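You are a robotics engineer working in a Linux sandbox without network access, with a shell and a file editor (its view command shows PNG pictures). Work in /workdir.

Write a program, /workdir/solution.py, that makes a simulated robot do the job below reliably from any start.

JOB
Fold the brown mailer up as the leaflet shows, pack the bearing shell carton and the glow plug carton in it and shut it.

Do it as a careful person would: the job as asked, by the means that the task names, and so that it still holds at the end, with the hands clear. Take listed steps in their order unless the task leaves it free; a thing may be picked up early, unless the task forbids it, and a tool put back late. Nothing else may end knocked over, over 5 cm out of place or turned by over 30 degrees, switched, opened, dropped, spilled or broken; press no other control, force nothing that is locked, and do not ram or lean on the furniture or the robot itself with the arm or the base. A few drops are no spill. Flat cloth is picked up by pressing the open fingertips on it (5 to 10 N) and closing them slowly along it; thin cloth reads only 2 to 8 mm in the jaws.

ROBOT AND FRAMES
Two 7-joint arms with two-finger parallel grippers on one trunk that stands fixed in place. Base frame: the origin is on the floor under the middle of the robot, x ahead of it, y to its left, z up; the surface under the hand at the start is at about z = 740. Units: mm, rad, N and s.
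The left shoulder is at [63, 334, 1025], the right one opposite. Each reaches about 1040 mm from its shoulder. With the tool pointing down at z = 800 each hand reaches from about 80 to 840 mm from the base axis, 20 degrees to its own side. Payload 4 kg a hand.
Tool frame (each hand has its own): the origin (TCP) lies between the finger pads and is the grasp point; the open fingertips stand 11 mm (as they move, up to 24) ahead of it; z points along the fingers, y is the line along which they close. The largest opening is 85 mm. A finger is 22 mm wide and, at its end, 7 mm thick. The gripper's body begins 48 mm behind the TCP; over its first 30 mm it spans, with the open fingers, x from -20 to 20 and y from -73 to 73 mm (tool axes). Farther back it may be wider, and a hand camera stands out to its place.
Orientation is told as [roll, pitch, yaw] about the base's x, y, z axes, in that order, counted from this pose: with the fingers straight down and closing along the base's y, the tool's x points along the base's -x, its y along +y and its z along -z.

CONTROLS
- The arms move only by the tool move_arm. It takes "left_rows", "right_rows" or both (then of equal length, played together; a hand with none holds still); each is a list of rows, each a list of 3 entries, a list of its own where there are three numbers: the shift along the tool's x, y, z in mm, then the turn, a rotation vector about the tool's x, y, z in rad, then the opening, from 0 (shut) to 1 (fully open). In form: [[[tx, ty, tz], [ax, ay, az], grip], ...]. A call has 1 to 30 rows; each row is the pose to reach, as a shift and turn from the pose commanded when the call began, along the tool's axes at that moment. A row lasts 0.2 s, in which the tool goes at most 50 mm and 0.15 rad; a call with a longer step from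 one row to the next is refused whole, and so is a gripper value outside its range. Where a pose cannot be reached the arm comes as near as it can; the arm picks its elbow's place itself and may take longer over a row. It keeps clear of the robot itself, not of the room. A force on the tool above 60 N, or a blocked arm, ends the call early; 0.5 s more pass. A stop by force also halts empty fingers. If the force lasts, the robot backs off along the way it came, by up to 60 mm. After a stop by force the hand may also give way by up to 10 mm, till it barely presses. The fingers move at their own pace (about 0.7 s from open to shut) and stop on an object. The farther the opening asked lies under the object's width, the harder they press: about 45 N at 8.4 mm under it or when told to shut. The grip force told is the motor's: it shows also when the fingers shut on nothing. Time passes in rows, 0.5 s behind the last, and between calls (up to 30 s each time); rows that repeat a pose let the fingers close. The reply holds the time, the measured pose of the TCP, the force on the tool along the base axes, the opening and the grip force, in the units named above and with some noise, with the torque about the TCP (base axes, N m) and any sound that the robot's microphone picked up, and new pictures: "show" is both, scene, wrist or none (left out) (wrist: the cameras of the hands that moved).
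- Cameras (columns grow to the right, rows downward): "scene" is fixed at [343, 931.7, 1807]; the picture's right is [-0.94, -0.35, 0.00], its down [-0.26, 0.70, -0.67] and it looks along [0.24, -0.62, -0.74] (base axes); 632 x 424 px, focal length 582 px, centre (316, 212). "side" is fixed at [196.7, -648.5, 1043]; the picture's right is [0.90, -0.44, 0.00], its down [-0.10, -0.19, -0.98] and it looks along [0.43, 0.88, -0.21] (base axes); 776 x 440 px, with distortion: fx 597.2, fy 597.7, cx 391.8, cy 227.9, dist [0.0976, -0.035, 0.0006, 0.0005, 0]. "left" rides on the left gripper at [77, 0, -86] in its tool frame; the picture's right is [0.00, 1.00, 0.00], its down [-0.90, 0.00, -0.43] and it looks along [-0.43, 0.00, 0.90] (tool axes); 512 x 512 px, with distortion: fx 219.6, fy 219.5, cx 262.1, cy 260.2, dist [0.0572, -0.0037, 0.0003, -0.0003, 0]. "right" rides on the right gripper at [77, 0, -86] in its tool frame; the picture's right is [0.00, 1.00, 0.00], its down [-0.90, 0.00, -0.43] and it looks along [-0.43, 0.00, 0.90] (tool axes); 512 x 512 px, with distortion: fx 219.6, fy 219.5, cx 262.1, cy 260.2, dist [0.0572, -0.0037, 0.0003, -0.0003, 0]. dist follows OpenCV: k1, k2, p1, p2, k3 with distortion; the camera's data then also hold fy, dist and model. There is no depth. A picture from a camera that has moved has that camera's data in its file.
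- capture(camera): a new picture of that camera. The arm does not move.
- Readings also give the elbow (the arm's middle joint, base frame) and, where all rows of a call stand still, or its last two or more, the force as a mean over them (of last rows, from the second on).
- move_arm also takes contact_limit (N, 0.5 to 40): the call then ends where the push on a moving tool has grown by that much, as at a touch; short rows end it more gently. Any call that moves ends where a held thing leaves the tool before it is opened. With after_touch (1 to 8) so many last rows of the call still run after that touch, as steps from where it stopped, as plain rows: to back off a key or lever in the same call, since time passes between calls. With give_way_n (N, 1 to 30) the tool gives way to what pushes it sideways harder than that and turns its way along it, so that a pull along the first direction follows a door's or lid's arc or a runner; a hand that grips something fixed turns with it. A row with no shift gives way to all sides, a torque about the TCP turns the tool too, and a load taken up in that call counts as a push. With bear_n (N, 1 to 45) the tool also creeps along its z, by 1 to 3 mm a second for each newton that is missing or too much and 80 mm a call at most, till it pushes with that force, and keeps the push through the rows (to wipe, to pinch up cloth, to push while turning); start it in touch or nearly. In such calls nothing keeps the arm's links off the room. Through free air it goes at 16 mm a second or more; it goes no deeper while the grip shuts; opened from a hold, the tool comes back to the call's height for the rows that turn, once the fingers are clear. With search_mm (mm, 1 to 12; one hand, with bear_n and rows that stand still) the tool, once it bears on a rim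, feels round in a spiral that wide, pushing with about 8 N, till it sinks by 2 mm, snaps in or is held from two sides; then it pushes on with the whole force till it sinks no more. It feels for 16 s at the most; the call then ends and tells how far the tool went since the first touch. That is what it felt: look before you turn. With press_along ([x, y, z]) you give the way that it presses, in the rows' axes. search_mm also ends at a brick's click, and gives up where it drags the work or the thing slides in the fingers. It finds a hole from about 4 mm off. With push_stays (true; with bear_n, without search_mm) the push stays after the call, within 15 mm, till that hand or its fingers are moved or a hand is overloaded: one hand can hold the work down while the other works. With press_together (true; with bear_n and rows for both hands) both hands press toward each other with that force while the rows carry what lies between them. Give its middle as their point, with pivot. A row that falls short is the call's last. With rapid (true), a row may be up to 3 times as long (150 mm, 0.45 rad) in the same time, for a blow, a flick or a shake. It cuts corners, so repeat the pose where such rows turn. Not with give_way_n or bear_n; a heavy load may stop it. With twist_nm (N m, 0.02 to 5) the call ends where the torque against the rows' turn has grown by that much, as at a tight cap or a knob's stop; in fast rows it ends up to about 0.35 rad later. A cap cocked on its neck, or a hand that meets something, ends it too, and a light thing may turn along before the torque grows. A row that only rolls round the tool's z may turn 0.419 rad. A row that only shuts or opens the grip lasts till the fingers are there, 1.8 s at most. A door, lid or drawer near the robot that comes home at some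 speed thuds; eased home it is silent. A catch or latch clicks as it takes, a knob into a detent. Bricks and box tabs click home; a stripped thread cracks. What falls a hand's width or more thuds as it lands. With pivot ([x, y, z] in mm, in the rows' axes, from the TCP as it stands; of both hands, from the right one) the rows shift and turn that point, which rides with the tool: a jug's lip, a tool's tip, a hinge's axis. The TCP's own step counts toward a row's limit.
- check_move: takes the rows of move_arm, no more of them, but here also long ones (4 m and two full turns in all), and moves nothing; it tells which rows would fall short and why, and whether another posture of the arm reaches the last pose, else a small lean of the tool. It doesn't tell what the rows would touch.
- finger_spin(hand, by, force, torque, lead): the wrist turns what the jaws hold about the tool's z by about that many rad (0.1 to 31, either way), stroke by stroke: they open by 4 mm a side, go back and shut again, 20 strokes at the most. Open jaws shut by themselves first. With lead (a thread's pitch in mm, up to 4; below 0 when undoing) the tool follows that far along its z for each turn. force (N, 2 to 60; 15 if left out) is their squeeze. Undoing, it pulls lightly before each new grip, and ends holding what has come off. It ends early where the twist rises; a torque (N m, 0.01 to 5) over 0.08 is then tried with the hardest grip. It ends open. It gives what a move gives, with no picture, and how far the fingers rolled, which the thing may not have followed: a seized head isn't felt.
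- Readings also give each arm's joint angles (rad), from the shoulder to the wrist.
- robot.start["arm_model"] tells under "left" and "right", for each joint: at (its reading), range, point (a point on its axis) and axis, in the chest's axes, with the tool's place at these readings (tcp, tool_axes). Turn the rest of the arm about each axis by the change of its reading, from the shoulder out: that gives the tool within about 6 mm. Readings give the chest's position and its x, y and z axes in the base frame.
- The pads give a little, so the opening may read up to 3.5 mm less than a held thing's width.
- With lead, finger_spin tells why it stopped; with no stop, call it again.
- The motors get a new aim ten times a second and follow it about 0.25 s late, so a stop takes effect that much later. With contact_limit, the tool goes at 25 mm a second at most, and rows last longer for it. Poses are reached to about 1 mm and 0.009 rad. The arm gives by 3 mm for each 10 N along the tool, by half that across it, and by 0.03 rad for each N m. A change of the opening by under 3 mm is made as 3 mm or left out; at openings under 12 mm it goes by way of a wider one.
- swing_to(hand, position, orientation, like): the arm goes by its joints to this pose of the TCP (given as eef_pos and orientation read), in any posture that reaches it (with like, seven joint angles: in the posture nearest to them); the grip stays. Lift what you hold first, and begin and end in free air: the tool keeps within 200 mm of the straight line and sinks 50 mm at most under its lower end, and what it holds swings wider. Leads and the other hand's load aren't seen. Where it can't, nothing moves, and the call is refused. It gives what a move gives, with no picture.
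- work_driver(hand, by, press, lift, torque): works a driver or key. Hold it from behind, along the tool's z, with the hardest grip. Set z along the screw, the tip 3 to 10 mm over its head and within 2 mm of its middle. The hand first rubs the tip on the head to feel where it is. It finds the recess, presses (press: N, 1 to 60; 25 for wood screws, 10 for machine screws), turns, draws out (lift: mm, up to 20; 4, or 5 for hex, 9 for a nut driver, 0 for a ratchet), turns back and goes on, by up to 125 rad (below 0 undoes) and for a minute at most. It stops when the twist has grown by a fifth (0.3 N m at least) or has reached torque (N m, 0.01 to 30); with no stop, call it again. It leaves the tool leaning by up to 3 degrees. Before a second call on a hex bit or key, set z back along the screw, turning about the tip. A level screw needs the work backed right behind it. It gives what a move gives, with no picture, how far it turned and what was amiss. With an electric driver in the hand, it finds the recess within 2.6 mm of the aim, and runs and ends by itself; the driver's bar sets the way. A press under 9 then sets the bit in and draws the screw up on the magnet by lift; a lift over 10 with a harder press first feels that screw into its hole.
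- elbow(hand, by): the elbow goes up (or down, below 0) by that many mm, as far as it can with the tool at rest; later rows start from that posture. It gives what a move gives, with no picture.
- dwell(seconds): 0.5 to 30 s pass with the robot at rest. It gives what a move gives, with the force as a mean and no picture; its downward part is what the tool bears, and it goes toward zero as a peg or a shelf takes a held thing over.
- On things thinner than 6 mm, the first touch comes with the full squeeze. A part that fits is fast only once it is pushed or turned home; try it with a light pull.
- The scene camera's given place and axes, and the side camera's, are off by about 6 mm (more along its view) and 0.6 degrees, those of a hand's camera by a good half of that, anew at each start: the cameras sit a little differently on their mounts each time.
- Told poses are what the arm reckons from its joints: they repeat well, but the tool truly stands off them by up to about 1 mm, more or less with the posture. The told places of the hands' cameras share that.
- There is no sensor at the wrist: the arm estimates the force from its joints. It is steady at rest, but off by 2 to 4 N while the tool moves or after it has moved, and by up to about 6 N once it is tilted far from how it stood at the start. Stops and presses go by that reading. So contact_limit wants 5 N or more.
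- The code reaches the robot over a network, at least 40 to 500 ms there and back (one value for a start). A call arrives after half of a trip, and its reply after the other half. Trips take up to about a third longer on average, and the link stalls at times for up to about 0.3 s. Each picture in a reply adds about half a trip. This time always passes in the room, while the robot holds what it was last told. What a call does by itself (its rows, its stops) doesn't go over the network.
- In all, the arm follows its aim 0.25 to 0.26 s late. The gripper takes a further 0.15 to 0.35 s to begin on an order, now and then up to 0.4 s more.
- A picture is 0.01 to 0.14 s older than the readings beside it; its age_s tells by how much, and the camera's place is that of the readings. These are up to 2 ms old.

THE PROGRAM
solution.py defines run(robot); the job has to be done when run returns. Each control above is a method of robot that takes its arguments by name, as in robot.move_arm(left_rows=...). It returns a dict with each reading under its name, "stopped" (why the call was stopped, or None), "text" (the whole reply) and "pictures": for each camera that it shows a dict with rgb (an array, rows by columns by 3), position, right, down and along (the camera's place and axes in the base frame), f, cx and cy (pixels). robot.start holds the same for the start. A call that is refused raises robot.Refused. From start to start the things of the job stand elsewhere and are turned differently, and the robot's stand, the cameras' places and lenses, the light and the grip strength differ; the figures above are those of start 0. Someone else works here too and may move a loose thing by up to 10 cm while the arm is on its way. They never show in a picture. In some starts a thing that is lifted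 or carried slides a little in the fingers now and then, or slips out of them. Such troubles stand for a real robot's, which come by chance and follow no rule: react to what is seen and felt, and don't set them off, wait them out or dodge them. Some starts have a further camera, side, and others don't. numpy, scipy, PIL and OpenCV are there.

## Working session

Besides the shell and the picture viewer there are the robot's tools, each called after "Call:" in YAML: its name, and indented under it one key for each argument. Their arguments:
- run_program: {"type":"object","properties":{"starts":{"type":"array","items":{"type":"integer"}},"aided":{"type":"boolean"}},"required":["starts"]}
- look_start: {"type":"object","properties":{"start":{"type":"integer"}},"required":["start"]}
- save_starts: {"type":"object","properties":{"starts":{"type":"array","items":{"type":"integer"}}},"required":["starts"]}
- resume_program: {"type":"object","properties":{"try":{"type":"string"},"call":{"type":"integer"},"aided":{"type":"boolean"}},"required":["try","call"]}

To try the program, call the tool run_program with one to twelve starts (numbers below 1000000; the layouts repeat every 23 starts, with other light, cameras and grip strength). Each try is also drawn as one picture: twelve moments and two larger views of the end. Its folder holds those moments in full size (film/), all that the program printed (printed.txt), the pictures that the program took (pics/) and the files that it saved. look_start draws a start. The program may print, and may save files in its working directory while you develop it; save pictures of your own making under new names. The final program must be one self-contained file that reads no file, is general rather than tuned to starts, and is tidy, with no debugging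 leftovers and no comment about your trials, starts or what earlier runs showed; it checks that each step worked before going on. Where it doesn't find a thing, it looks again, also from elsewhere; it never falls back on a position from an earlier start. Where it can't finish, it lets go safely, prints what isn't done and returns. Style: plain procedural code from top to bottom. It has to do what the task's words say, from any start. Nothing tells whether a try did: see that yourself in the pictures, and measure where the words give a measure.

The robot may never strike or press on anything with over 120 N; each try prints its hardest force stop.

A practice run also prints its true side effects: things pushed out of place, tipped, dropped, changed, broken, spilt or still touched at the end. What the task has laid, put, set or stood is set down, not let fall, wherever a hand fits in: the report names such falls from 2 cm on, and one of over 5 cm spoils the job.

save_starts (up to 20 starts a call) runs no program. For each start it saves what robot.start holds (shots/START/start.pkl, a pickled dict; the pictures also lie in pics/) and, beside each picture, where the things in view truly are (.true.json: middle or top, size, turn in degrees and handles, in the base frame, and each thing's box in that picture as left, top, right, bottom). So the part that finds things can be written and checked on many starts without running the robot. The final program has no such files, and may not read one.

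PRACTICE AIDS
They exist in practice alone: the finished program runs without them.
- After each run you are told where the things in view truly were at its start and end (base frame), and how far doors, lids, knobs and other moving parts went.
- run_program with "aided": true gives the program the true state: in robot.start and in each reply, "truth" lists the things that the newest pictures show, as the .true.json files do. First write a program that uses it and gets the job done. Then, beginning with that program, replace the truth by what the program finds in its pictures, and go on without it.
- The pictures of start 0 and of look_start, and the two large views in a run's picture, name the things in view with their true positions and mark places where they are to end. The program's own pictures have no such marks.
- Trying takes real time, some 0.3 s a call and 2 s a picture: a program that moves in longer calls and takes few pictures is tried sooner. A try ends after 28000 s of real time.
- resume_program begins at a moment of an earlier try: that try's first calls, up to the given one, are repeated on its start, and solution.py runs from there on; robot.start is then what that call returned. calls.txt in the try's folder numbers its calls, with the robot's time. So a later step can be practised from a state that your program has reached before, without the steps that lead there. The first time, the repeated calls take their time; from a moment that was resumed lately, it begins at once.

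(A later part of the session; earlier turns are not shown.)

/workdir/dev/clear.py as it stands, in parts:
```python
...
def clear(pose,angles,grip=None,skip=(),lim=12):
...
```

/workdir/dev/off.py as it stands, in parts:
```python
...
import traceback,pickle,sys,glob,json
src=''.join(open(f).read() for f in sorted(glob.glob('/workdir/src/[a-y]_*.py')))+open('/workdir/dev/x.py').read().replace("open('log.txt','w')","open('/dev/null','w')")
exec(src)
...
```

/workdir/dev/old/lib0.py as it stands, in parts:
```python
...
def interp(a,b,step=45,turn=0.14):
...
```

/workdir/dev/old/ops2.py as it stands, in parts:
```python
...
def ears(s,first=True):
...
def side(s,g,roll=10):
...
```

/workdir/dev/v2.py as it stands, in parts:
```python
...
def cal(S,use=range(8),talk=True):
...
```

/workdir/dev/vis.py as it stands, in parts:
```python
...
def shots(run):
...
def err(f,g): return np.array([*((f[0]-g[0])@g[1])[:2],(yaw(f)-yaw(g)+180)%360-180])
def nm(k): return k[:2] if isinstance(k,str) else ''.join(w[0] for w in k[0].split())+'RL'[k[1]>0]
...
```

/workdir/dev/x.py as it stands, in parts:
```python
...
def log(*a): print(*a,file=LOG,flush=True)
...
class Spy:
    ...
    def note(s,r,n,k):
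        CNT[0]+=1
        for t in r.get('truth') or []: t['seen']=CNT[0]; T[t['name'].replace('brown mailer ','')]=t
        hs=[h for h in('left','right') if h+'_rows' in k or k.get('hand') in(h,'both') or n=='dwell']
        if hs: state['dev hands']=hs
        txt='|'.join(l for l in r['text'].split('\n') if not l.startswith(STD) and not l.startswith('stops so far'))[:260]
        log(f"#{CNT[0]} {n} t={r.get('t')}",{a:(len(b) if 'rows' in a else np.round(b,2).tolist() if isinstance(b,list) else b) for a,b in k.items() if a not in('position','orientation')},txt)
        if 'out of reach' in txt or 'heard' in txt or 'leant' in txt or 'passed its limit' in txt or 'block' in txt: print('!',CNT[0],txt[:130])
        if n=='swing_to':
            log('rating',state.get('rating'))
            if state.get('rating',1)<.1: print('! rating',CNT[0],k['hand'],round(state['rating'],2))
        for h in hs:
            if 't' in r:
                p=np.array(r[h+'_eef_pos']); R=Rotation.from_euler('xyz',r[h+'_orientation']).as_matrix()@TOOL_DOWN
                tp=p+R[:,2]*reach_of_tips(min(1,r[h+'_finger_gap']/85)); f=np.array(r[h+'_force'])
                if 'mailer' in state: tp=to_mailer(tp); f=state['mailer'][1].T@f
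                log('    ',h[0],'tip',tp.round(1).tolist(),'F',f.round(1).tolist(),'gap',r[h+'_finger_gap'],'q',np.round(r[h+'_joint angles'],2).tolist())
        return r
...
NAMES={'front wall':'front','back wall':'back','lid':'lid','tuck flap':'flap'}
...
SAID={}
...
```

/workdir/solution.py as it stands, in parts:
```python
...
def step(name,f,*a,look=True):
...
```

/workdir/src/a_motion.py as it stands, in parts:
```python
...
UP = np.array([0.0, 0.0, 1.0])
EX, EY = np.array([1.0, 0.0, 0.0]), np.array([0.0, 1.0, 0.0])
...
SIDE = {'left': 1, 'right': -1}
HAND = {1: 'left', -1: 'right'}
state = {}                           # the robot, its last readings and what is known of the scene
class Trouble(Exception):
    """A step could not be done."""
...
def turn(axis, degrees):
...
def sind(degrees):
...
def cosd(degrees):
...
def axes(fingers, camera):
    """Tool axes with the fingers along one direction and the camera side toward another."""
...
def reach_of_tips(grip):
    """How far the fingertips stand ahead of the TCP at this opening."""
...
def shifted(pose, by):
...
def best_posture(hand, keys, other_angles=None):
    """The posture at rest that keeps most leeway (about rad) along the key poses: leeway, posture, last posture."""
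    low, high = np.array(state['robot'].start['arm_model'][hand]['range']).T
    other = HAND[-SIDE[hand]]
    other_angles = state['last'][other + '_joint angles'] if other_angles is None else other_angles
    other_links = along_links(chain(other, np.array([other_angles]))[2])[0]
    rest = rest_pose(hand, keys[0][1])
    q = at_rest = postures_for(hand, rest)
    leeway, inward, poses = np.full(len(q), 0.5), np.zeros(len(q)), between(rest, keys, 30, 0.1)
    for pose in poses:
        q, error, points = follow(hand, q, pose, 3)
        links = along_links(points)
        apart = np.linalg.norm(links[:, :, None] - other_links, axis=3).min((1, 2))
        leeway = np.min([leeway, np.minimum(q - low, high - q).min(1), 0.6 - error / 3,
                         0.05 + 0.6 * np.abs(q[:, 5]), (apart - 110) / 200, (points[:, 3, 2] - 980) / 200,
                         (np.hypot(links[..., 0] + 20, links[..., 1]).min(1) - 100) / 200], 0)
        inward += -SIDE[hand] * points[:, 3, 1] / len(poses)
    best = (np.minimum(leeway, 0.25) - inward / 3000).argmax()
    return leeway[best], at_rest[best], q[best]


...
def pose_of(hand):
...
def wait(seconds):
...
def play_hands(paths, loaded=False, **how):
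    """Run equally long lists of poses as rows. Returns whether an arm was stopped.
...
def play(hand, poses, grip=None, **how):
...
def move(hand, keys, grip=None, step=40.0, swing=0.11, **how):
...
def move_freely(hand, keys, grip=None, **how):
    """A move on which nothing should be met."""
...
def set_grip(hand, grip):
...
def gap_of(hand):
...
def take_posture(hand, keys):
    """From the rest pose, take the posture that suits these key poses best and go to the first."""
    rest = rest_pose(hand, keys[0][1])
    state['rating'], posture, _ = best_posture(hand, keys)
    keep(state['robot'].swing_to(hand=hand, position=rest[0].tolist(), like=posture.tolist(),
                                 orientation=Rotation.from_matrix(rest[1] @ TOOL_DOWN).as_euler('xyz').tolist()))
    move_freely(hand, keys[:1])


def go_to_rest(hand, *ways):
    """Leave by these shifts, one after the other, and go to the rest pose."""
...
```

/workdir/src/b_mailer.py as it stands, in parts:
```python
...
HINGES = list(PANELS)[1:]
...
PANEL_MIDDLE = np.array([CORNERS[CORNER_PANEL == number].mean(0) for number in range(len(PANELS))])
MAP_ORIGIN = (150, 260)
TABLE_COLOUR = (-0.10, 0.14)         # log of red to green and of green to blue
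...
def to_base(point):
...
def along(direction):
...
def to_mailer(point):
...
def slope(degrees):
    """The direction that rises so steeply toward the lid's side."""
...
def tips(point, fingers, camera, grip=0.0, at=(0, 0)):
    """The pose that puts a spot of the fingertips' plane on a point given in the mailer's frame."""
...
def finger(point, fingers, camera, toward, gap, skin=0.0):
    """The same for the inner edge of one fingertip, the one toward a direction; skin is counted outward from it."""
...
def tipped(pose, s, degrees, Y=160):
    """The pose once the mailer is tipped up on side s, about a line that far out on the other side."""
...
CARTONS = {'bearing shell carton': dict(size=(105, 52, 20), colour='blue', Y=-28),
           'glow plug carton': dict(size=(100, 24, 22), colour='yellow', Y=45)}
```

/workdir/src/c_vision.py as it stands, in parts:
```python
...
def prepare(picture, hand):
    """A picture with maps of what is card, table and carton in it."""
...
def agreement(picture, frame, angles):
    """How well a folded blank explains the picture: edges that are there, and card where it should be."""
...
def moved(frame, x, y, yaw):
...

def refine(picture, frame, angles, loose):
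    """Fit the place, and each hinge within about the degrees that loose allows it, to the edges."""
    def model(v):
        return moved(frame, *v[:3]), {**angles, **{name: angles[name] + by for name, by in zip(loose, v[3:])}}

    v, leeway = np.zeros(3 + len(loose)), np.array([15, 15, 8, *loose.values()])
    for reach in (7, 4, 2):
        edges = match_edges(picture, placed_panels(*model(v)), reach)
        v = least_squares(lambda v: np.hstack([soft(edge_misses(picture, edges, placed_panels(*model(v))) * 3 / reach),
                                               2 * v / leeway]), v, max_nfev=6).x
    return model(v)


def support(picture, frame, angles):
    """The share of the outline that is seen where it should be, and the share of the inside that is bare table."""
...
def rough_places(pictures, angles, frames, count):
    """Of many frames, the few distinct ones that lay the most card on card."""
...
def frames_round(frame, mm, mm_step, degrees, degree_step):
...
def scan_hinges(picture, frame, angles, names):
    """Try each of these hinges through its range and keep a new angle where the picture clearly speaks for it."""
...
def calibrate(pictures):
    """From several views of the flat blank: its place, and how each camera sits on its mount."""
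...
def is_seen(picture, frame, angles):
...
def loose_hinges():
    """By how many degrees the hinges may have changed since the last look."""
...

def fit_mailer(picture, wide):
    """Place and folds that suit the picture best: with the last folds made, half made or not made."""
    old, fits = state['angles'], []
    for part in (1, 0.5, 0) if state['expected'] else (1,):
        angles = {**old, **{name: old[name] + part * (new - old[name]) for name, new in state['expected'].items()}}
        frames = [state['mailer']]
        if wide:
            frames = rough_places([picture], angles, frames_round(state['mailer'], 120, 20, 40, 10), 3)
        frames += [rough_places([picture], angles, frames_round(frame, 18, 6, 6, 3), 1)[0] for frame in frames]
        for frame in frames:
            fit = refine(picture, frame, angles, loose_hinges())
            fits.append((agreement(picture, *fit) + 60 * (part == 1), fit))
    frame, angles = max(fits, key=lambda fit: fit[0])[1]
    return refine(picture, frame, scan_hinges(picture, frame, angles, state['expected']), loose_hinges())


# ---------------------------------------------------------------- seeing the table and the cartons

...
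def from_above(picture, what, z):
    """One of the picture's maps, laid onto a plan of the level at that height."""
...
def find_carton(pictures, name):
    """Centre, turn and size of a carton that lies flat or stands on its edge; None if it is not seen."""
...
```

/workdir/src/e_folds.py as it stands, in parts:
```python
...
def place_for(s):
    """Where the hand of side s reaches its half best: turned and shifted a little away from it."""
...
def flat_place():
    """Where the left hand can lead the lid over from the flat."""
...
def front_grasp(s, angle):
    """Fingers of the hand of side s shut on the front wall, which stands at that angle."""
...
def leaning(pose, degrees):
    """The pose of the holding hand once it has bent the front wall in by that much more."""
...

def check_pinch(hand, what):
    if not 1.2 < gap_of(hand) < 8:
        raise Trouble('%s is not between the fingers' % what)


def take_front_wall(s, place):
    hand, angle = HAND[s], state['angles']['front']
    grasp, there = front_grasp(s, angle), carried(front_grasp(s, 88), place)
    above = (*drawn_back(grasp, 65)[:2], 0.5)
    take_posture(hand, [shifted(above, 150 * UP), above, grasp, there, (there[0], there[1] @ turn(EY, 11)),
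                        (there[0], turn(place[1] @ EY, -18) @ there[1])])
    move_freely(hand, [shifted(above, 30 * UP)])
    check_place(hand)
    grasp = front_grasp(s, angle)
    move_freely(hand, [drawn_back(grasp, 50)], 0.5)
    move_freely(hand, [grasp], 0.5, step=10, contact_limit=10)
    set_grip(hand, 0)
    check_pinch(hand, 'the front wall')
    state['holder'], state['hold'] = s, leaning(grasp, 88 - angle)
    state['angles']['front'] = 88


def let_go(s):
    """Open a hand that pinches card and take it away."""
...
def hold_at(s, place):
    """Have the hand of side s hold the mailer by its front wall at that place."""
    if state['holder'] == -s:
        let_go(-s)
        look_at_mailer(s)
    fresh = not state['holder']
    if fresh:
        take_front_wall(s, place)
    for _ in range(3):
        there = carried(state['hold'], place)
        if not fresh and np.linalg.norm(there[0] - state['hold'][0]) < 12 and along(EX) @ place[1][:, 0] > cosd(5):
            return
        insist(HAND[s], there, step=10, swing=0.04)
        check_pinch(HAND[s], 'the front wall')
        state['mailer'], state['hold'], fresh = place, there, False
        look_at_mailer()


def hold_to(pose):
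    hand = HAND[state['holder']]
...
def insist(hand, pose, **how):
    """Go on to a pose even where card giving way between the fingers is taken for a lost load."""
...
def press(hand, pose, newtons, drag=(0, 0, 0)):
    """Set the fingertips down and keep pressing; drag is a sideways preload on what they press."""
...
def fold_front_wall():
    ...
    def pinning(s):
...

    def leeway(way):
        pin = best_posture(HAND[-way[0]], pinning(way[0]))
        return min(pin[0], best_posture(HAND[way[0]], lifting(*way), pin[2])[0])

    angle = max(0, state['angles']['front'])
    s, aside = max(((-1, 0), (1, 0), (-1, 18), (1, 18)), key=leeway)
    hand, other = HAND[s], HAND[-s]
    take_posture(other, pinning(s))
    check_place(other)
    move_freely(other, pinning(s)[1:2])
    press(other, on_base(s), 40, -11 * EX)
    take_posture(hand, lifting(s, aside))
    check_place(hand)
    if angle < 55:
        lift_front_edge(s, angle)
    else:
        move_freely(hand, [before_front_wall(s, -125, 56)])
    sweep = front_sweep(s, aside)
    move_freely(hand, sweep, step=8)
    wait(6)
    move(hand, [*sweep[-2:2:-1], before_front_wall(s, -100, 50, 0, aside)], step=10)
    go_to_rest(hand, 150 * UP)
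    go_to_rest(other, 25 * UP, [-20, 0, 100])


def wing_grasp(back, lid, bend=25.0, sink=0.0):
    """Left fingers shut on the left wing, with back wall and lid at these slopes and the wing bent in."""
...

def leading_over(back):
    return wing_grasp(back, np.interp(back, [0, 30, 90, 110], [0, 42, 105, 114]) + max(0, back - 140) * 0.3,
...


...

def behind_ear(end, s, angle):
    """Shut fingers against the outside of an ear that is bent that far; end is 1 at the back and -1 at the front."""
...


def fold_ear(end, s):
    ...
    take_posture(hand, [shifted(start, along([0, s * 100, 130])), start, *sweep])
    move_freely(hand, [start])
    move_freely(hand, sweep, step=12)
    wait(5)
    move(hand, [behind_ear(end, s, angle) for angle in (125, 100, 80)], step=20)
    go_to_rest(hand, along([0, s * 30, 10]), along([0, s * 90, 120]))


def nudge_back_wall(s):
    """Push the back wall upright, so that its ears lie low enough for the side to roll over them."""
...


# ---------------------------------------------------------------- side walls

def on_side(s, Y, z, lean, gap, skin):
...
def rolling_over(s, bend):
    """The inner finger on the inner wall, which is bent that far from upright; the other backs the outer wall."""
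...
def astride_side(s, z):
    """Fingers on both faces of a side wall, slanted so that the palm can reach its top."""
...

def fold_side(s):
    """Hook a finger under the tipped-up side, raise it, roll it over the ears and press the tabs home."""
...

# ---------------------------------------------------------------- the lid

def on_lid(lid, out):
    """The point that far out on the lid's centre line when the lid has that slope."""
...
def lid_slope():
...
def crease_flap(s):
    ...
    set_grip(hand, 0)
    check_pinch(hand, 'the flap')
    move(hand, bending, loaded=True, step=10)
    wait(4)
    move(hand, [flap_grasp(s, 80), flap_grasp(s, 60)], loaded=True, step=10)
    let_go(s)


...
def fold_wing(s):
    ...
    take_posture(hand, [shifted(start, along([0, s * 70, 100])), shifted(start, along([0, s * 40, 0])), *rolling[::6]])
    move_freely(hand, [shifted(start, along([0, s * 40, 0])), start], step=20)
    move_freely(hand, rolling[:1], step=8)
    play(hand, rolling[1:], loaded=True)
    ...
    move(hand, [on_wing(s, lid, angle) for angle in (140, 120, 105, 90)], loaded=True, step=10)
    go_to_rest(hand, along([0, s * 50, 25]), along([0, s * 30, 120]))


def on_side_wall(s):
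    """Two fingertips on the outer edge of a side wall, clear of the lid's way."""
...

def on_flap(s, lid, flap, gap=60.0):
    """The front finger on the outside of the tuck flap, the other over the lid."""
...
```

```bash
cd /workdir && python - <<'P'
p='src/c_vision.py'; s=open(p).read()
a=s.index("def fit_mailer"); b=s.index("# ---------------------------------------------------------------- seeing the table")
s=s[:a]+'''def fit_mailer(picture):
    """Place and folds that suit the picture best: moved or not, and with the last folds made, half made or not made."""
    def rated(frame, angles, bonus):
        frame, angles = refine(picture, frame, angles, loose_hinges())
        return agreement(picture, frame, angles) + bonus + 60 * (moved_by(frame) < 8), frame, angles, bonus

    old, fits = state['angles'], []
    for part in (1, 0.5, 0) if state['expected'] else (1,):
        angles = {**old, **{name: old[name] + part * (new - old[name]) for name, new in state['expected'].items()}}
        frames = [state['mailer'], *rough_places([picture], angles, frames_round(state['mailer'], 120, 20, 40, 10), 3)]
        frames = [rough_places([picture], angles, frames_round(frame, 18, 6, 6, 3), 1)[0] for frame in frames]
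        fits += [rated(frame, angles, 60 * (part == 1)) for frame in (state['mailer'], *frames)]
    for mm in (20, 8):
        _, frame, angles, bonus = max(fits, key=lambda fit: fit[0])
        fits += [rated(moved(frame, x, y, 0), angles, bonus) for x, y in ((mm, 0), (-mm, 0), (0, mm), (0, -mm))]
    _, frame, angles, _ = max(fits, key=lambda fit: fit[0])
    return refine(picture, frame, scan_hinges(picture, frame, angles, state['expected']), loose_hinges())


'''+s[b:]
s=s.replace('''def refine(picture''','''def moved_by(frame):
    """How far the corners of the base lie from where they were believed to be."""
    return np.linalg.norm(frame[0] - state['mailer'][0]) + 120 * np.linalg.norm(frame[1][:, 0] - along(EX))


def refine(picture''')
open(p,'w').write(s)
P
cat > dev/v6.py <<'P'
exec(open('dev/v2.py').read().split("if __name__")[0])
S=shots(sys.argv[1]); cal(S,(0,1,2,4,5,6),False); prev=dict(state['angles']); rng=np.random.default_rng(1)
for i,s in enumerate(S):
    if s['kind']=='check':
        state['expected']={}; out=''
        for d in (0,20,35,50,70,100):
            q=rng.uniform(0,360); state['mailer']=moved(s['frame'],d*cosd(q),d*sind(q),0); f,a=fit_mailer(s['p']); o,b=support(s['p'],f,a)
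            out+=f' | {d}: mv{moved_by(f):.0f} e{np.linalg.norm(f[0]-s["frame"][0]):.0f} {o:.2f}'
        print('   chk',i,s['stage'],out)
    if s['kind']!='search': continue
    t0=time.time(); ch={k:s['angles'][k]+rng.uniform(-7,7) for k in HINGES if abs(s['angles'][k]-prev[k])>9}; state['expected']=ch
    state['mailer']=moved(s['frame'],*rng.uniform(-70,70,2),rng.uniform(-20,20)); w=fit_mailer(s['p'])
    state['mailer']=s['believed']['mailer']; t0=time.time()
    f,a=fit_mailer(s['p']); state['angles']=a; prev=s['angles']
    print(i,s['stage'],s['hand'][0],err(f,s['frame']).round(1),np.array(support(s['p'],f,a))[0].round(2),' '.join(f'{nm(k)}{a[k]-s["angles"][k]:+.0f}' for k in a if abs(a[k]-s['angles'][k])>4.5),round(time.time()-t0,1),'| moved',np.abs(err(w[0],s['frame'])).max().round())
    for q in (1,-1):
        if s['angles']['inner',q]>80:
            for k in ('outer','top','inner','front ear','back ear'): a[k,q]=90
P
python dev/v6.py 042_start0
```

```text
   chk 10 front  | 0: mv1 e1 0.96 | 20: mv21 e1 0.96 | 35: mv35 e1 0.96 | 50: mv51 e1 0.96 | 70: mv70 e1 0.96 | 100: mv99 e1 0.96
   chk 11 front  | 0: mv3 e3 0.59 | 20: mv18 e3 0.59 | 35: mv34 e3 0.59 | 50: mv53 e3 0.59 | 70: mv72 e3 0.59 | 100: mv99 e3 0.59
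12 front r [ 1.9  1.5 -0.3] 0.95  3.5 | moved 2.0
   chk 13 back  | 0: mv3 e3 0.89 | 20: mv18 e3 0.88 | 35: mv36 e3 0.88 | 50: mv50 e3 0.88 | 70: mv71 e3 0.88 | 100: mv100 e3 0.88
14 back l [ 2.2 -2.  -0. ] 0.88  1.4 | moved 2.0
15 back l [ 2.  -2.6 -0.1] 0.84  3.8 | moved 3.0
16 bear l [ 1.3 -2.8 -0.2] 0.83  1.8 | moved 3.0
17 bear l [ 2.  -4.4 -0.2] 0.85  4.1 | moved 4.0
18 fear l [ 1.6 -3.9 -0.3] 0.87  4.6 | moved 4.0
19 bear l [ 1.5 -2.6  0. ] 0.92  2.6 | moved 3.0
   chk 20 bear  | 0: mv2 e1 0.71 | 20: mv19 e1 0.71 | 35: mv37 e1 0.71 | 50: mv50 e1 0.71 | 70: mv101 e37 0.32 | 100: mv83 e21 0.45
21 bear r [ 3.3  1.7 -0.6] 0.82  2.8 | moved 3.0
22 bear r [ 3.5  1.7 -0.5] 0.86  3.6 | moved 4.0
23 fear r [ 2.8  1.9 -0.4] 0.86  3.9 | moved 3.0
24 sideR r [ 2.2  2.7 -0.6] 0.84 feR-8 beR-7 tR+8 4.5 | moved 3.0
25 sideL r [ 1.1  1.7 -0.3] 0.84  1.7 | moved 2.0
   chk 26 sideL  | 0: mv3 e2 0.58 | 20: mv19 e2 0.64 | 35: mv37 e2 0.63 | 50: mv51 e42 0.15 | 70: mv129 e65 0.33 | 100: mv183 e65 0.33
27 sideL l [ 1.3 -3.1 -0.4] 0.84  2.8 | moved 9.0
28 sideL l [ 1.2 -4.1 -0.5] 0.83 feL-12 beL-7 tL+5 5.6 | moved 3.0
29 sideL l [ 0.2 -1.6  0. ] 0.76  2.1 | moved 2.0
30 sideL r [ 0.4  0.8 -0.7] 0.9  1.9 | moved 1.0
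   chk 32 pack  | 0: mv6 e4 0.61 | 20: mv24 e4 0.61 | 35: mv33 e4 0.61 | 50: mv55 e4 0.61 | 70: mv67 e4 0.61 | 100: mv98 e4 0.61
34 pack l [ 0.2 -1.1 -0.8] 0.8  2.0 | moved 1.0
   chk 36 pack  | 0: mv7 e5 0.64 | 20: mv18 e6 0.60 | 35: mv36 e1 0.63 | 50: mv51 e2 0.63 | 70: mv70 e5 0.63 | 100: mv96 e6 0.64
38 pack l [-0.5 -0.3 -0.7] 0.79  1.9 | moved 1.0
   chk 39 flap  | 0: mv2 e1 0.48 | 20: mv22 e1 0.46 | 35: mv35 e1 0.45 | 50: mv50 e1 0.48 | 70: mv70 e1 0.47 | 100: mv101 e1 0.48
40 flap r [ 2.9  2.  -0.8] 0.8  2.2 | moved 3.0
41 flap r [ 2.4  2.  -0.2] 0.76  4.8 | moved 2.0
42 wingR r [1.8 2.4 0.2] 0.73  4.6 | moved 2.0
43 wingL r [0.8 2.5 0.5] 0.78  2.3 | moved 3.0
   chk 44 wingL  | 0: mv1 e1 0.62 | 20: mv20 e1 0.62 | 35: mv35 e1 0.55 | 50: mv49 e1 0.56 | 70: mv71 e1 0.57 | 100: mv100 e1 0.55
45 wingL l [-0.1 -2.2 -0.6] 0.66  2.0 | moved 2.0
46 wingL l [ 0.9 -4.2 -0.3] 0.65  5.6 | moved 4.0
47 shut r [0.3 2.2 0.1] 0.91  2.3 | moved 2.0
   chk 48 shut  | 0: mv3 e2 0.57 | 20: mv20 e2 0.57 | 35: mv37 e2 0.57 | 50: mv53 e2 0.57 | 70: mv69 e2 0.57 | 100: mv58 e128 0.33
49 shut l [ 1.  -2.7 -0.4] 0.7  2.2 | moved 3.0
50 shut r [ 2.2  2.9 -0.4] 0.85  3.9 | moved 3.0
51 shut r [ 2.1  3.1 -0.4] 0.85 fl-5 1.9 | moved 3.0
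```

```bash
cd /workdir && cat > src/d_looks.py <<'P'


# ---------------------------------------------------------------- looking

def view(target, fingers, camera, distance):
    """An open hand that has the target in the middle of what its camera sees past the fingers."""
    R = axes(fingers, camera)
    return target - R @ [35, 0, distance], R, 1.0


def take_picture(hand):
    wait(0.5)
    return prepare(state['robot'].capture(camera=hand)['pictures'][hand], hand)


def picture_from(s, pose):
    take_posture(HAND[s], [pose])
    picture = take_picture(HAND[s])
    go_to_rest(HAND[s])
    return picture


def overview(s, x=470, y=230):
    return picture_from(s, view(np.array([x, s * y, state['table']]), -UP, s * EY, 420))


def side_view(s, way):
    """A view of the mailer from side s; further ways look from other places."""
    ahead, aside, distance = ((0.1, 0.7, 320), (0.3, 0.35, 360), (-0.1, 0.3, 420))[way]
    return picture_from(s, view(to_base([10, 0, 70]), along([ahead, -s * aside, -1]), along(s * EY), distance))


def free_side():
    return -state['holder'] if state['holder'] else 1 if to_base([-400, 0, 0])[1] < 0 else -1


def look_at_mailer(s=0):
    """Measure the mailer's place and folds. Look again where it has moved, and from elsewhere where it is not seen."""
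    s, misses = s or free_side(), 0
    for _ in range(6):
        picture = side_view(s, misses % 3)
        frame, angles = fit_mailer(picture)
        if not is_seen(picture, frame, angles):
            misses += 1
            s = -s if misses == 3 and not state['holder'] else s
        elif moved_by(frame) > 40:
            state['mailer'] = frame
        else:
            state.update(mailer=frame, angles=angles, expected={})
            return
    raise Trouble('the mailer cannot be made out')


def check_place(hand):
    """A last look from where the hand is, to see that the mailer still lies where it did."""
    picture = take_picture(hand)
    frame, angles = fit_mailer(picture)
    if moved_by(frame) > 16 or support(picture, frame, angles)[1] > 0.1:
        raise Trouble('the mailer has been moved')


def see_carton(name, pictures):
    carton = find_carton(pictures, name)
    state[name] = carton or dict(state[name], astray=True)
    return carton


def look_for_carton(name):
    """Look from above at the place where the carton was last, then over both halves of the table."""
    x, y = state[name]['centre']
    s = 1 if y > 0 else -1
    for place in ((s, min(x, 600), abs(y)), (s, 470, 230), (-s, 470, 230), (s, 560, 420), (-s, 560, 420)):
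        if see_carton(name, [overview(*place)]):
            return
    raise Trouble('the %s cannot be found' % name)


# ---------------------------------------------------------------- the survey

def free_spot(bare, wanted):
    """The spot nearest to the wanted one that has bare table all round it."""
    room = 2 * cv2.distanceTransform(cv2.medianBlur(bare.astype(np.uint8), 5), cv2.DIST_L2, 3)
    cost = np.linalg.norm((PLAN - wanted) * [1, 2], axis=2) + 10 * np.maximum(0, 85 - room)
    return PLAN.reshape(-1, 2)[cost.argmin()]


def feel_table(s, spot):
    hand, R = HAND[s], axes(-UP, s * EY)
    touch = np.array([*spot, state['table'] + reach_of_tips(0)]), R, 0.0
    take_posture(hand, [shifted(touch, 200 * UP), touch])
    move_freely(hand, [shifted(touch, 50 * UP)])
    if not move(hand, [shifted(touch, -50 * UP)], step=5, contact_limit=6):
        raise Trouble('the table was not felt')
    state['table'] = pose_of(hand)[0][2] - reach_of_tips(0)
    go_to_rest(hand, 30 * UP, 150 * UP)


def survey():
    """Find the table's edge and height, room to work, the blank and the cartons; calibrate the cameras on the blank."""
    pictures = [overview(1), overview(-1)]
    bare, cartons = (np.max([from_above(picture, what, state['table']) for picture in pictures for what in kinds], 0) > 0.5
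                     for kinds in (['table'], ['blue', 'yellow']))
    edge = PLAN[0, (bare.mean(0) > 0.4 * bare.mean(0).max()).argmax(), 0]
    state['ahead'] = np.interp(edge, [210, 260, 360, 460], [380, 430, 430, 515])
    feel_table(-1, free_spot(bare, [edge + 120, -400]))
    bare |= cv2.dilate(cartons.astype(np.uint8), np.ones((25, 25))) > 0
    state['spots'] = {s: free_spot(bare, [np.clip(480, edge + 100, edge + 150), s * 460]) for s in (1, -1)}
    state['mailer'] = np.array([520, 80, state['table']]), np.eye(3)
    for search in ((300, 30, 180, 10), (24, 6, 8, 2)):
        state['mailer'] = rough_places(pictures, state['angles'], frames_round(state['mailer'], *search), 1)[0]
    for s in (1, -1):
        pictures += [picture_from(s, view(to_base([60, 0, 0]), fingers, camera, 360))
                     for fingers, camera in (([0.1, -s * 0.7, -1], s * EY), ([0.45, -s * 0.1, -1], -EX))]
    calibrate(pictures)
    if not all(is_seen(picture, state['mailer'], state['angles']) for picture in pictures):
        raise Trouble('the blank cannot be made out')
    for name in CARTONS:
        state[name] = dict(centre=state['spots'][np.sign(CARTONS[name]['Y'])])
        if not see_carton(name, pictures):
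            look_for_carton(name)
    state['surveyed'] = True
P
cat > src/f_pack.py <<'P'


# ---------------------------------------------------------------- the cartons

def carton_grasp(name, way):
    """Open fingers straight down across a carton; the camera stands over the end that points along way."""
    carton, width = state[name], state[name]['size'][1]
    lengthwise = turn(UP, carton['yaw']) @ EX
    R = axes(-UP, lengthwise * np.sign(lengthwise @ way))
    return np.array([*carton['centre'], state['table'] + 5 + reach_of_tips(width / 85)]), R, (width + 28) / 85


def holds(hand, name):
    return abs(gap_of(hand) - state[name]['size'][1]) < 2.6


def pick_up(hand, name, way_on):
    """Take a carton with a light grip; way_on gives the poses that follow a grasp. Returns the grasp and these."""
    def leeway(way):
        grasp = carton_grasp(name, way)
        return min(0.25, best_posture(hand, [shifted(grasp, 280 * UP), grasp, *way_on(grasp)])[0]) - 0.05 * way[0]

    way = max((turn(UP, state[name]['yaw'] + half) @ EX for half in (0, 180)), key=leeway)
    grasp = carton_grasp(name, way)
    take_posture(hand, [shifted(grasp, 280 * UP), grasp, *way_on(grasp)])
    move_freely(hand, [shifted(grasp, 70 * UP)])
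    if not see_carton(name, [take_picture(hand)]) or np.linalg.norm(carton_grasp(name, way)[0] - grasp[0]) > 25:
        raise Trouble('the %s has been moved' % name)
    grasp, state[name]['astray'] = carton_grasp(name, way), True
    move_freely(hand, [shifted(grasp, 30 * UP)])
    move(hand, [grasp], step=10, contact_limit=8)
    if pose_of(hand)[0][2] > grasp[0][2] + 6:
        raise Trouble('the fingers did not get down beside the %s' % name)
    set_grip(hand, (state[name]['size'][1] - 4) / 85)
    if not holds(hand, name):
        raise Trouble('the %s is not in the fingers' % name)
    return [pose[:2] for pose in (grasp, *way_on(grasp))]


def lower(hand, pose):
    """Go down till what is held stands on something. Returns whether that is at the pose."""
    move(hand, [shifted(pose, -4 * UP)], step=8, contact_limit=6)
    return pose_of(hand)[0][2] < pose[0][2] + 15


def carry(hand, name, keys, into_mailer):
    """Carry a carton along the keys and set it down at the last; where that fails, take it back to the first."""
    reached = 0
    try:
        for reached in range(1, len(keys) - 1):
            move_freely(hand, [keys[reached]], step=25)
            if into_mailer and reached == len(keys) - 3:
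                check_place(hand)
        if not holds(hand, name) or not lower(hand, keys[-1]):
            raise Trouble('the %s could not be set down' % name)
    except Trouble:
        if holds(hand, name):
            move(hand, keys[reached:0:-1], step=25)
            lower(hand, keys[0])
        raise
    finally:
        state[name]['centre'] = pose_of(hand)[0][:2]
        set_grip(hand, (state[name]['size'][1] + 10) / 85)
    move(hand, [shifted(pose_of(hand), 85 * UP)], step=25)
    move(hand, [shifted(pose_of(hand), along([-20, 0, 50]))])
    see_carton(name, [take_picture(hand)])
    go_to_rest(hand, along([-20, 0, 130]))


def is_aside(name):
    return len(state['locked']) == 2 or abs(state[name]['centre'][1]) > 420


def set_aside(name):
    """Clear the room in which the blank is folded."""
    def way_on(grasp):
        end = np.array([*state['spots'][s], grasp[0][2]]), grasp[1]
        return [shifted(grasp, 15 * UP), shifted(end, 15 * UP), end]

    s = 1 if state[name]['centre'][1] > to_base([0, 0, 0])[1] else -1
    carry(HAND[s], name, pick_up(HAND[s], name, way_on), False)


def is_packed(name):
    return name in state['packed']


def pack(name):
    """Carry a carton low over the table, round the upright lid and in from the side."""
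    def way_on(grasp):
        inside = tips([3, CARTONS[name]['Y'], 8], -UP, -EX, state[name]['size'][1] / 85)[:2]
        X, out, z = to_mailer(grasp[0]) + [0, 0, 15]
        out, high, R = s * max(s * out, 270), to_mailer(inside[0])[2] + 80, inside[1]
        return [shifted(grasp, 15 * UP), (to_base([X, out, z]), grasp[1]), (to_base([-15, out, z]), grasp[1]),
                (to_base([-15, s * 270, z]), R), (to_base([-15, s * 190, high]), R),
                shifted(inside, along([-15, 0, 80])), shifted(inside, 75 * UP), inside]

    place = np.array([state['ahead'], 0, state['table']]), np.eye(3)
    if state['holder'] or moved_by(place) > 60:
        hold_at(state['holder'] or -1, place)
        let_go(state['holder'])
        look_at_mailer()
    s = 1 if to_mailer(np.array([*state[name]['centre'], 0]))[1] > 0 else -1
    carry(HAND[s], name, pick_up(HAND[s], name, way_on), True)
    if state[name].get('astray'):
        look_for_carton(name)
    X, Y, _ = to_mailer(np.array([*state[name]['centre'], 0]))
    if abs(X) < 20 and abs(Y - CARTONS[name]['Y']) < 20:
        state['packed'].append(name)
P
cat > src/g_main.py <<'P'


# ---------------------------------------------------------------- the job

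def withdraw():
    """Let go of the card and take both hands away, the holding one last."""
    for s in (-1, 1) if state['holder'] > 0 else (1, -1):
        hand = HAND[s]
        if s == state['holder'] and pinches(hand):
            insist(hand, state['hold'], step=6, swing=0.03)
        if pose_of(hand)[0][2] < state['table'] + 330:
            set_grip(hand, max(0.4, state[hand + ' grip']))
            go_to_rest(hand, -70 * pose_of(hand)[1][:, 2], 130 * UP)
    state['holder'] = 0


def stands(hinge, degrees):
    return state['angles'][hinge] > degrees


def steps():
    """The job in its order: what is to be done, whether it is, and the function and arguments that do it."""
    return [('find the blank and the cartons', state['surveyed'], survey),
            *[('set the %s aside' % name, state['surveyed'] and is_aside(name), set_aside, name) for name in CARTONS],
            ('fold the front wall up', stands('front', 68), fold_front_wall),
            ('fold the back wall up', stands('back', 66), fold_back_wall),
            *[('fold the %s %s in' % (HAND[s], EAR[end]), stands((EAR[end], s), 62), fold_ear, end, s)
              for s in (1, -1) for end in (1, -1)],
            *[('lock the %s side wall' % HAND[s], s in state['locked'], fold_side, s) for s in (-1, 1)],
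            *[('pack the ' + name, name in state['packed'], pack, name) for name in CARTONS],
            ('bend the tuck flap', stands('flap', 42), crease_flap, -1),
            *[('fold the %s lid wing in' % HAND[s], stands(('wing', s), 83), fold_wing, s) for s in (-1, 1)],
            ('shut the lid', lid_slope() > 173, shut_lid, 1)]


def run(robot):
    state.clear()
    state.update(robot=robot, last=robot.start, table=740.0, surveyed=False, holder=0, locked=[], packed=[],
                 angles=dict.fromkeys(HINGES, 0.0), expected={})
    for hand in SIDE:
        state.update({hand + ' grip': 1.0, hand + ' aim': pose_of(hand), hand + ' mount': np.zeros(6)})
    tried, upset = [], False
    while True:
        try:
            if upset and state['surveyed']:
                look_at_mailer()
            for name in CARTONS:
                if state['surveyed'] and state[name].get('astray'):
                    look_for_carton(name)
            upset, left = False, [step for step in steps() if not step[1]]
            if not left or tried.count(left[0][0]) == 4:
                break
            what, _, action, *arguments = left[0]
            tried.append(what)
            action(*arguments)
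        except (Trouble, robot.Refused) as trouble:
            print('Trouble:', trouble)
            withdraw()
            if upset:
                break
            upset = True
    withdraw()
    left = [step[0] for step in steps() if not step[1]]
    print('Not done: ' + ', '.join(left) if left else 'The mailer is folded, packed and shut.')
P
python - <<'P'
import re
p='/workdir/src/f_pack.py'; s=open(p).read()
s=s.replace('''def is_packed(name):
    return name in state['packed']


''','')
open(p,'w').write(s)

p='/workdir/src/b_mailer.py'; s=open(p).read()
s=s.replace("MAP_ORIGIN = ","EAR = {1: 'back ear', -1: 'front ear'}\nMAP_ORIGIN = ")
open(p,'w').write(s)

p='/workdir/src/a_motion.py'; s=open(p).read()
s=s.replace("""    best = (np.minimum(leeway, 0.25) - inward / 3000).argmax()
""","""    swing = np.abs(at_rest - state['last'][hand + '_joint angles']).max(1)
    best = (np.minimum(leeway, 0.25) - inward / 3000 - swing / 80).argmax()
""")
s=s.replace("""    state['rating'], posture, _ = best_posture(hand, keys)
""","""    posture = best_posture(hand, keys)[1]
""")
open(p,'w').write(s)

p='/workdir/src/e_folds.py'; s=open(p).read()
def rep(a,b,n=1):
    global s
    assert s.count(a)>=1,a
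    s=s.replace(a,b)
s=re.sub(r"; say\([^\n]*\)\n","\n",s)
rep('''def check_pinch(hand, what):
    if not 1.2 < gap_of(hand) < 8:
''','''def pinches(hand):
    return 1.2 < gap_of(hand) < 8


def check_pinch(hand, what):
    if not pinches(hand):
''')
rep('''    check_place(hand)
    grasp = front_grasp(s, angle)
''','''    check_place(hand)
''')
rep('''        state['mailer'], state['hold'], fresh = place, there, False
        look_at_mailer()
''','''        state['mailer'], state['hold'], fresh = place, there, False
        look_at_mailer()
        if np.linalg.norm(front_grasp(s, 88)[0] - there[0]) > 20:
            raise Trouble('the front wall is held at the wrong place')
''')
rep('''    take_posture(other, pinning(s))
    check_place(other)
''','''    take_posture(other, pinning(s))
''')
rep('''    check_place(hand)
    if angle < 55:
''','''    check_place(hand)
    state['expected'] = {'front': 83}
    if angle < 55:
''')
rep('''    go_to_rest(other, 25 * UP, [-20, 0, 100])
''','''    go_to_rest(other, 25 * UP, [-20, 0, 100])
    look_at_mailer()
''')
a=s.index("def leading_over"); b=s.index("def behind_ear")
s=s[:a]+'''def leading_over(back, lid=None):
    if lid is None:
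        lid = np.interp(back, [0, 30, 90, 110], [0, 42, 105, 114]) + max(0, back - 140) * 0.3
    return wing_grasp(back, lid, np.interp(back, [45, 100], [25, 0]), np.interp(back, [100, 145], [0, 7]))


def fold_back_wall():
    """The right hand tips the blank up, the left takes the lid by its wing and leads the wall over."""
    hold_at(-1, flat_place())
    back, lid = state['angles']['back'], lid_slope()
    tip = np.interp(68 * sind(back) + 62 * sind(lid), [10, 45], [11, 0])
    hold = leaning(state['hold'], -2)
    hold_to(tipped(hold, 1, tip))
    grasp = tipped(leading_over(back, lid), 1, tip, 125)
    beside = (*shifted(grasp, along([5, 60, 20]))[:2], 0.6)
    slopes = np.linspace(max(30, back + 10), 154, 31)
    take_posture('left', [shifted(beside, along([-40, 0, 100])), beside, grasp, *map(leading_over, slopes[::3])])
    move_freely('left', [beside])
    state['expected'] = {'back': 77, 'lid': 1, ('wing', 1): -4, ('back ear', 1): -12, ('back ear', -1): -12}
    move_freely('left', [grasp], 0.6, step=12)
    set_grip('left', 0)
    check_pinch('left', 'the wing')
    parts = np.linspace(0, 1, 16)[1:]
    play_hands({'right': [tipped(hold, 1, tip * (1 - k)) for k in parts],
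                'left': [tipped(leading_over(back + (slopes[0] - back) * k, lid + (slopes[0] + 12 - lid) * k),
                                1, tip * (1 - k), 125) for k in parts]}, loaded=True)
    play_hands({'right': [leaning(hold, np.interp(back, [90, 125], [0, -16])) for back in slopes[1:]],
                'left': [leading_over(back) for back in slopes[1:]]}, loaded=True)
    check_pinch('left', 'the wing')
    wait(6)
    move('left', [wing_grasp(125, 112, 0), wing_grasp(100, 112, -12), wing_grasp(86, 112, -22)],
         loaded=True, step=8, swing=0.06)
    wait(3)
    move('left', [wing_grasp(86, 86, -4)], loaded=True, step=8, swing=0.06)
    hold_to(state['hold'])
    let_go(1)
    look_at_mailer()


'''+s[b:]
rep('''    move_freely(hand, [start])
    move_freely(hand, sweep, step=12)
''','''    state['expected'] = {(EAR[end], s): 83}
    move_freely(hand, [start])
    move_freely(hand, sweep, step=12)
''')
rep('''    go_to_rest(hand, along([0, s * 30, 10]), along([0, s * 90, 120]))
''','''    go_to_rest(hand, along([0, s * 30, 10]), along([0, s * 90, 120]))
    look_at_mailer()
''')
a=s.index("def nudge_back_wall"); b=s.index("# ---------------------------------------------------------------- side walls")
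s=s[:a]+s[b:]
a=s.index("def fold_side"); b=s.index("# ---------------------------------------------------------------- the lid")
s=s[:a]+'''def roll_side(s):
    """Hook a finger under the tipped-up side, raise it and roll it over the ears."""
    hand = HAND[s]
    hook = tipped(on_side(s, 225, -26, 55, 0, 7), s, 10)
    beside = shifted(hook, along([0, s * 45, 10]))
    rising = [on_side(s, 103 + 122 * cosd(a), 1.5 + 122 * sind(a), np.interp(a, [20, 90], [45, 30]),
                      np.interp(a, [30, 85], [0, 55]), 7) for a in np.linspace(24, 102, 27)]
    rolling = [rolling_over(s, bend) for bend in np.linspace(35, 176, 40)]
    take_posture(hand, [shifted(beside, 150 * UP), beside, hook, *rising[::3], *rolling[::3], astride_side(s, 12)])
    hold_to(tipped(state['hold'], s, 10))
    move_freely(hand, [beside])
    move_freely(hand, [hook, rising[0]], step=11)
    hold_to(state['hold'])
    for part in (rising + rolling[:13], rolling[13:26], rolling[26:]):
        play(hand, part, loaded=True)
    if gap_of(hand) > 16:
        move(hand, [shifted(rolling[-1], 8 * UP)], loaded=True, step=3)


def fold_side(s):
    """Roll a side wall over and press on its top till both of its tabs have clicked into the base."""
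    hand, wall = HAND[s], [(name, s) for name in ('outer', 'top', 'inner')]
    hold_at(-s, place_for(s))
    rolled = sum(state['angles'][name] for name in wall) > 240
    state.update(clicks=0, expected={'back': 88, **dict.fromkeys(wall, 90)})
    if rolled:
        over = [(*astride_side(s, z)[:2], 0.55) for z in (200, 90, 40)]
        take_posture(hand, [*over, astride_side(s, 12)])
        move_freely(hand, over[1:], step=15)
    else:
        roll_side(s)
    insist(hand, astride_side(s, 26), step=5, swing=0.04)
    for _ in range(6):
        clicked = state['clicks'] >= 2
        insist(hand, astride_side(s, -3), step=2.5)
        if not clicked:
            set_grip(hand, 0)
            wait(1)
            set_grip(hand, 0.15)
        wait(2)
        insist(hand, astride_side(s, 20), step=5)
        if clicked:
            break
    set_grip(hand, 0.3)
    go_to_rest(hand, 75 * UP, along([0, s * 60, 110]))
    state['angles'].update({(ear, s): 90 for ear in EAR.values()})
    look_at_mailer()
    if stands(wall[0], 82) and sum(state['angles'][name] for name in wall) > 250 and (state['clicks'] >= 2 or rolled):
        state['angles'].update(dict.fromkeys(wall, 90))
        state['locked'].append(s)


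'''+s[b:]
rep('''    check_pinch(hand, 'the flap')
''','''    check_pinch(hand, 'the flap')
    state['expected'] = {'flap': 58}
''')
rep('''loaded=True, step=10)
    let_go(s)
''','''loaded=True, step=10)
    let_go(s)
    look_at_mailer()
''')
rep('''    move_freely(hand, [shifted(start, along([0, s * 40, 0])), start], step=20)
''','''    state['expected'] = {('wing', s): 93}
    move_freely(hand, [shifted(start, along([0, s * 40, 0])), start], step=20)
''')
rep('''    go_to_rest(hand, along([0, s * 50, 25]), along([0, s * 30, 120]))
''','''    go_to_rest(hand, along([0, s * 50, 25]), along([0, s * 30, 120]))
    look_at_mailer()
''')
a=s.index("def on_flap")
s=s[:a]+'''def on_flap(s, lid, flap):
    """The front finger on the outside of the tuck flap; the other comes down on the lid as that nears its place."""
    down, lean = np.interp(lid, [155, 165], [33, 24]), np.interp(lid, [150, 165], [15, 6])
    point = on_lid(lid, 123) + down * slope(lid + flap) + 1.5 * slope(lid + flap - 90) - s * 10 * EY
    return finger(point, [sind(lean), 0, -cosd(lean)], s * EY, -EX, 60)


def shut_lid(s):
    """One hand holds the mailer down; the other leads the lid by its flap, tucks the flap in and presses."""
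    hand, other = HAND[s], HAND[-s]
    if state['holder'] or moved_by(place_for(s)) > 40:
        hold_at(-s, place_for(s))
        let_go(-s)
        look_at_mailer(-s)
    pin = on_side_wall(-s)
    take_posture(other, [shifted(pin, along([0, -s * 40, 200])), shifted(pin, along([0, -s * 15, 40])), pin])
    move_freely(other, [shifted(pin, along([0, -s * 20, 70]))])
    check_place(other)
    press(other, pin, 30)
    look_at_mailer(s)
    if np.linalg.norm(on_side_wall(-s)[0] - pose_of(other)[0]) > 14:
        raise Trouble('the side wall is not under the fingers')
    lid, bent = lid_slope(), state['angles']['flap']
    stages = [*(lid + max(4, 146 - lid) * np.array([0, 0.27, 0.8, 1, 1.1])), 165]
    leading = [on_flap(s, a, np.interp(a, stages, [bent, bent + 15, 85, 110, 110, 102])) for a in np.linspace(lid, 165, 40)]
    take_posture(hand, [shifted(leading[0], 100 * UP), *leading[::7]])
    state['expected'] = {'lid': 180 - state['angles']['back'], 'flap': 90}
    move_freely(hand, [shifted(leading[0], 20 * UP)])
    move_freely(hand, leading[:1], step=6)
    play(hand, leading, loaded=True)
    move(hand, [shifted(leading[-1], along([-16, 0, 0]))], loaded=True, step=3)
    move(hand, [shifted(leading[-1], along([-16, 0, -22]))], loaded=True, step=3, contact_limit=25)
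    wait(4)
    move(hand, [shifted(pose_of(hand), 30 * UP)], step=10)
    go_to_rest(hand, 100 * UP)
    go_to_rest(other, 25 * UP, along([0, -s * 40, 100]))
    look_at_mailer(s)
'''
open(p,'w').write(s)
P
cat > dev/watch.py <<'P'

# ---- watches the real program: logs errors against the truth, saves the pictures
import pickle, traceback, time
SHOTS=[]; STAGE=['']; WORST={}
def wrap(name):
    def deco(f):
        old=globals()[name]; globals()[name]=lambda *a,**k: f(old,*a,**k); globals()[name].__name__=name
    return deco
def yaw_of(f): return math.degrees(math.atan2(f[1][1,0],f[1][0,0]))
def nm(k): return k[:2] if isinstance(k,str) else ''.join(w[0] for w in k[0].split())+'RL'[k[1]>0]
@wrap('best_posture')
def _(old,*a,**k):
    r=old(*a,**k); state['rating']=r[0]; return r
@wrap('prepare')
def _(old,pic,hand):
    n=CNT[0]-1
    SHOTS.append(dict(pic={**pic,'rgb':cv2.imencode('.png',pic['rgb'])[1]},hand=hand,kind=traceback.extract_stack()[-4].name,stage=STAGE[0],call=n+1,truth={k:dict(t,fresh=t['seen']>n) for k,t in T.items()},believed=pickle.loads(pickle.dumps({k:v for k,v in state.items() if k not in('robot','last')})),last={k:v for k,v in state['last'].items() if k not in('pictures','truth','text')}))
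    return old(pic,hand)
@wrap('fit_mailer')
def _(old,pic):
    f,a=old(pic); m=T.get('brown mailer'); sup=np.round(support(pic,f,a),2).tolist()
    if m:
        e=np.round([*((f[0][:2]-m['centre'][:2])@f[1][:2,:2]),(yaw_of(f)-m['yaw']+90)%360-180],1).tolist()
        d=' '.join(f"{nm(NAMES[k])}{a[NAMES[k]]:.0f}/{t['now']:.0f}" for k,t in T.items() if k in NAMES and t['seen']==CNT[0] and abs(a[NAMES[k]]-t['now'])>5)
        log('FIT',len(SHOTS)-1,SHOTS[-1]['kind'],'err',e,'sup',sup,'moved',round(moved_by(f)),d)
    else: log('FIT',len(SHOTS)-1,SHOTS[-1]['kind'],'sup',sup,'moved',round(moved_by(f)),np.round(f[0][:2]),round(yaw_of(f)),' '.join(f'{nm(k)}{a[k]:.0f}' for k in loose_hinges()))
    return f,a
def report(what):
    out=[]; m=T.get('brown mailer')
    for k,v in sorted(T.items()):
        if 'now' in v and abs(v['now']-SAID.get(k,0))>2.5: out.append(f"{nm(NAMES[k])}={v['now']:.0f}"); SAID[k]=v['now']
    log('STEP',what,f'#{CNT[0]}',' '.join(out),f"|{m['centre'][0]:.0f} {m['centre'][1]:.0f} {m['yaw']+90:.0f}" if m else '')
def staged(old,*a):
    STAGE[0]=old.__name__+''.join(' '+str(x)[:4] for x in a); log('BEGIN',STAGE[0],CNT[0])
    pickle.dump({k:v for k,v in state.items() if k not in('robot','last')},open(f'state_{CNT[0]}.pkl','wb'))
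    try: old(*a)
    except Exception as e:
        print('!!',STAGE[0],CNT[0]); log('TROUBLE',STAGE[0],repr(e),traceback.format_exc()[-700:]); state['robot'].capture(camera='scene'); raise
    if T: state['robot'].capture(camera='scene')
    report(STAGE[0])
for _n in 'survey set_aside fold_front_wall fold_back_wall fold_ear fold_side pack crease_flap fold_wing shut_lid'.split(): wrap(_n)(staged)
@wrap('run')
def _(old,robot):
    state['dev hands']=[]
    try: old(Spy(robot))
    except Exception: print(traceback.format_exc()[-600:])
    pickle.dump(SHOTS,open('shots.pkl','wb'))
P
python - <<'P'
p='/workdir/dev/x.py'; s=open(p).read()
s=s.replace("if 'out of reach' in txt or 'heard' in txt or 'leant' in txt or 'passed its limit' in txt or 'block' in txt: print('!',CNT[0],txt[:130])","if 'out of reach' in txt or 'heard' in txt or 'leant' in txt or 'passed its limit' in txt or 'block' in txt: log('NOTE',CNT[0],txt[:130])")
s=s.replace("if state.get('rating',1)<.1: print('! rating',CNT[0],k['hand'],round(state['rating'],2))","if state.get('rating',1)<.1: log('NOTE rating',CNT[0],k['hand'],round(state['rating'],2))")
open(p,'w').write(s)
P
./mk dev/watch.py; python -m pyflakes solution.py 2>/dev/null | head; sed -n 30,80p dev/off.py
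```

```text
ok
        for h in SIDE:
            if h+'_rows' not in k: continue
            p,R=pose_of(h); q=np.array([s.r[h+'_joint angles']]); tr=[]; err=0
            for t,a,g in k[h+'_rows']:
                pose=(p+R@t,R@Rotation.from_rotvec(a).as_matrix()); q,e,_=follow(h,q,pose,4); tr.append(q[0]); err=max(err,e[0])
            s.put(h,pose,q[0]); s.r[h+'_finger_gap']=max(3,85*g); d=why(h,np.array(tr)); d['miss']=.5-err/3
            st='>'.join(f.name for f in traceback.extract_stack() if f.name not in('play','play_hands','move','move_arm','rep','one','move_freely','<module>') and 'multiprocessing' not in f.filename)[-34:]
            for a,b in d.items(): s.worst[h[0]+a+' '+st]=min(s.worst.get(h[0]+a+' '+st,9),b)
        if 'contact_limit' in k: s.r['stopped']='touch'
        return s.r
def load_start(n):
    state.clear(); state['robot']=f=Fake(n); state['last']=f.r; state['table']=740; state['angles']={'front':0,'back':0,'lid':0,'flap':0}
    for h in SIDE: state[h+' grip']=1; state[h+' aim']=pose_of(h)
    for h in SIDE:
        r=rest_pose(h,axes(-UP,EX)); q=postures_for(h,r); f.put(h,r,q[np.abs(q[:,2]+.6*SIDE[h]).argmin()])
def rep(name,f,*a):
    w=state['robot'].worst; w.clear(); f(*a); k=min((k for k in w if 'go_to_rest' not in k or 'miss' in k),key=w.get)
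    return f'{name}:{w[k]:.2f}'+(f'({k})' if w[k]<.12 else '')
EDGE={1:210,6:310,14:310,15:310,16:310,18:460,3:410,10:410,11:410,20:410,21:410,17:410}
```

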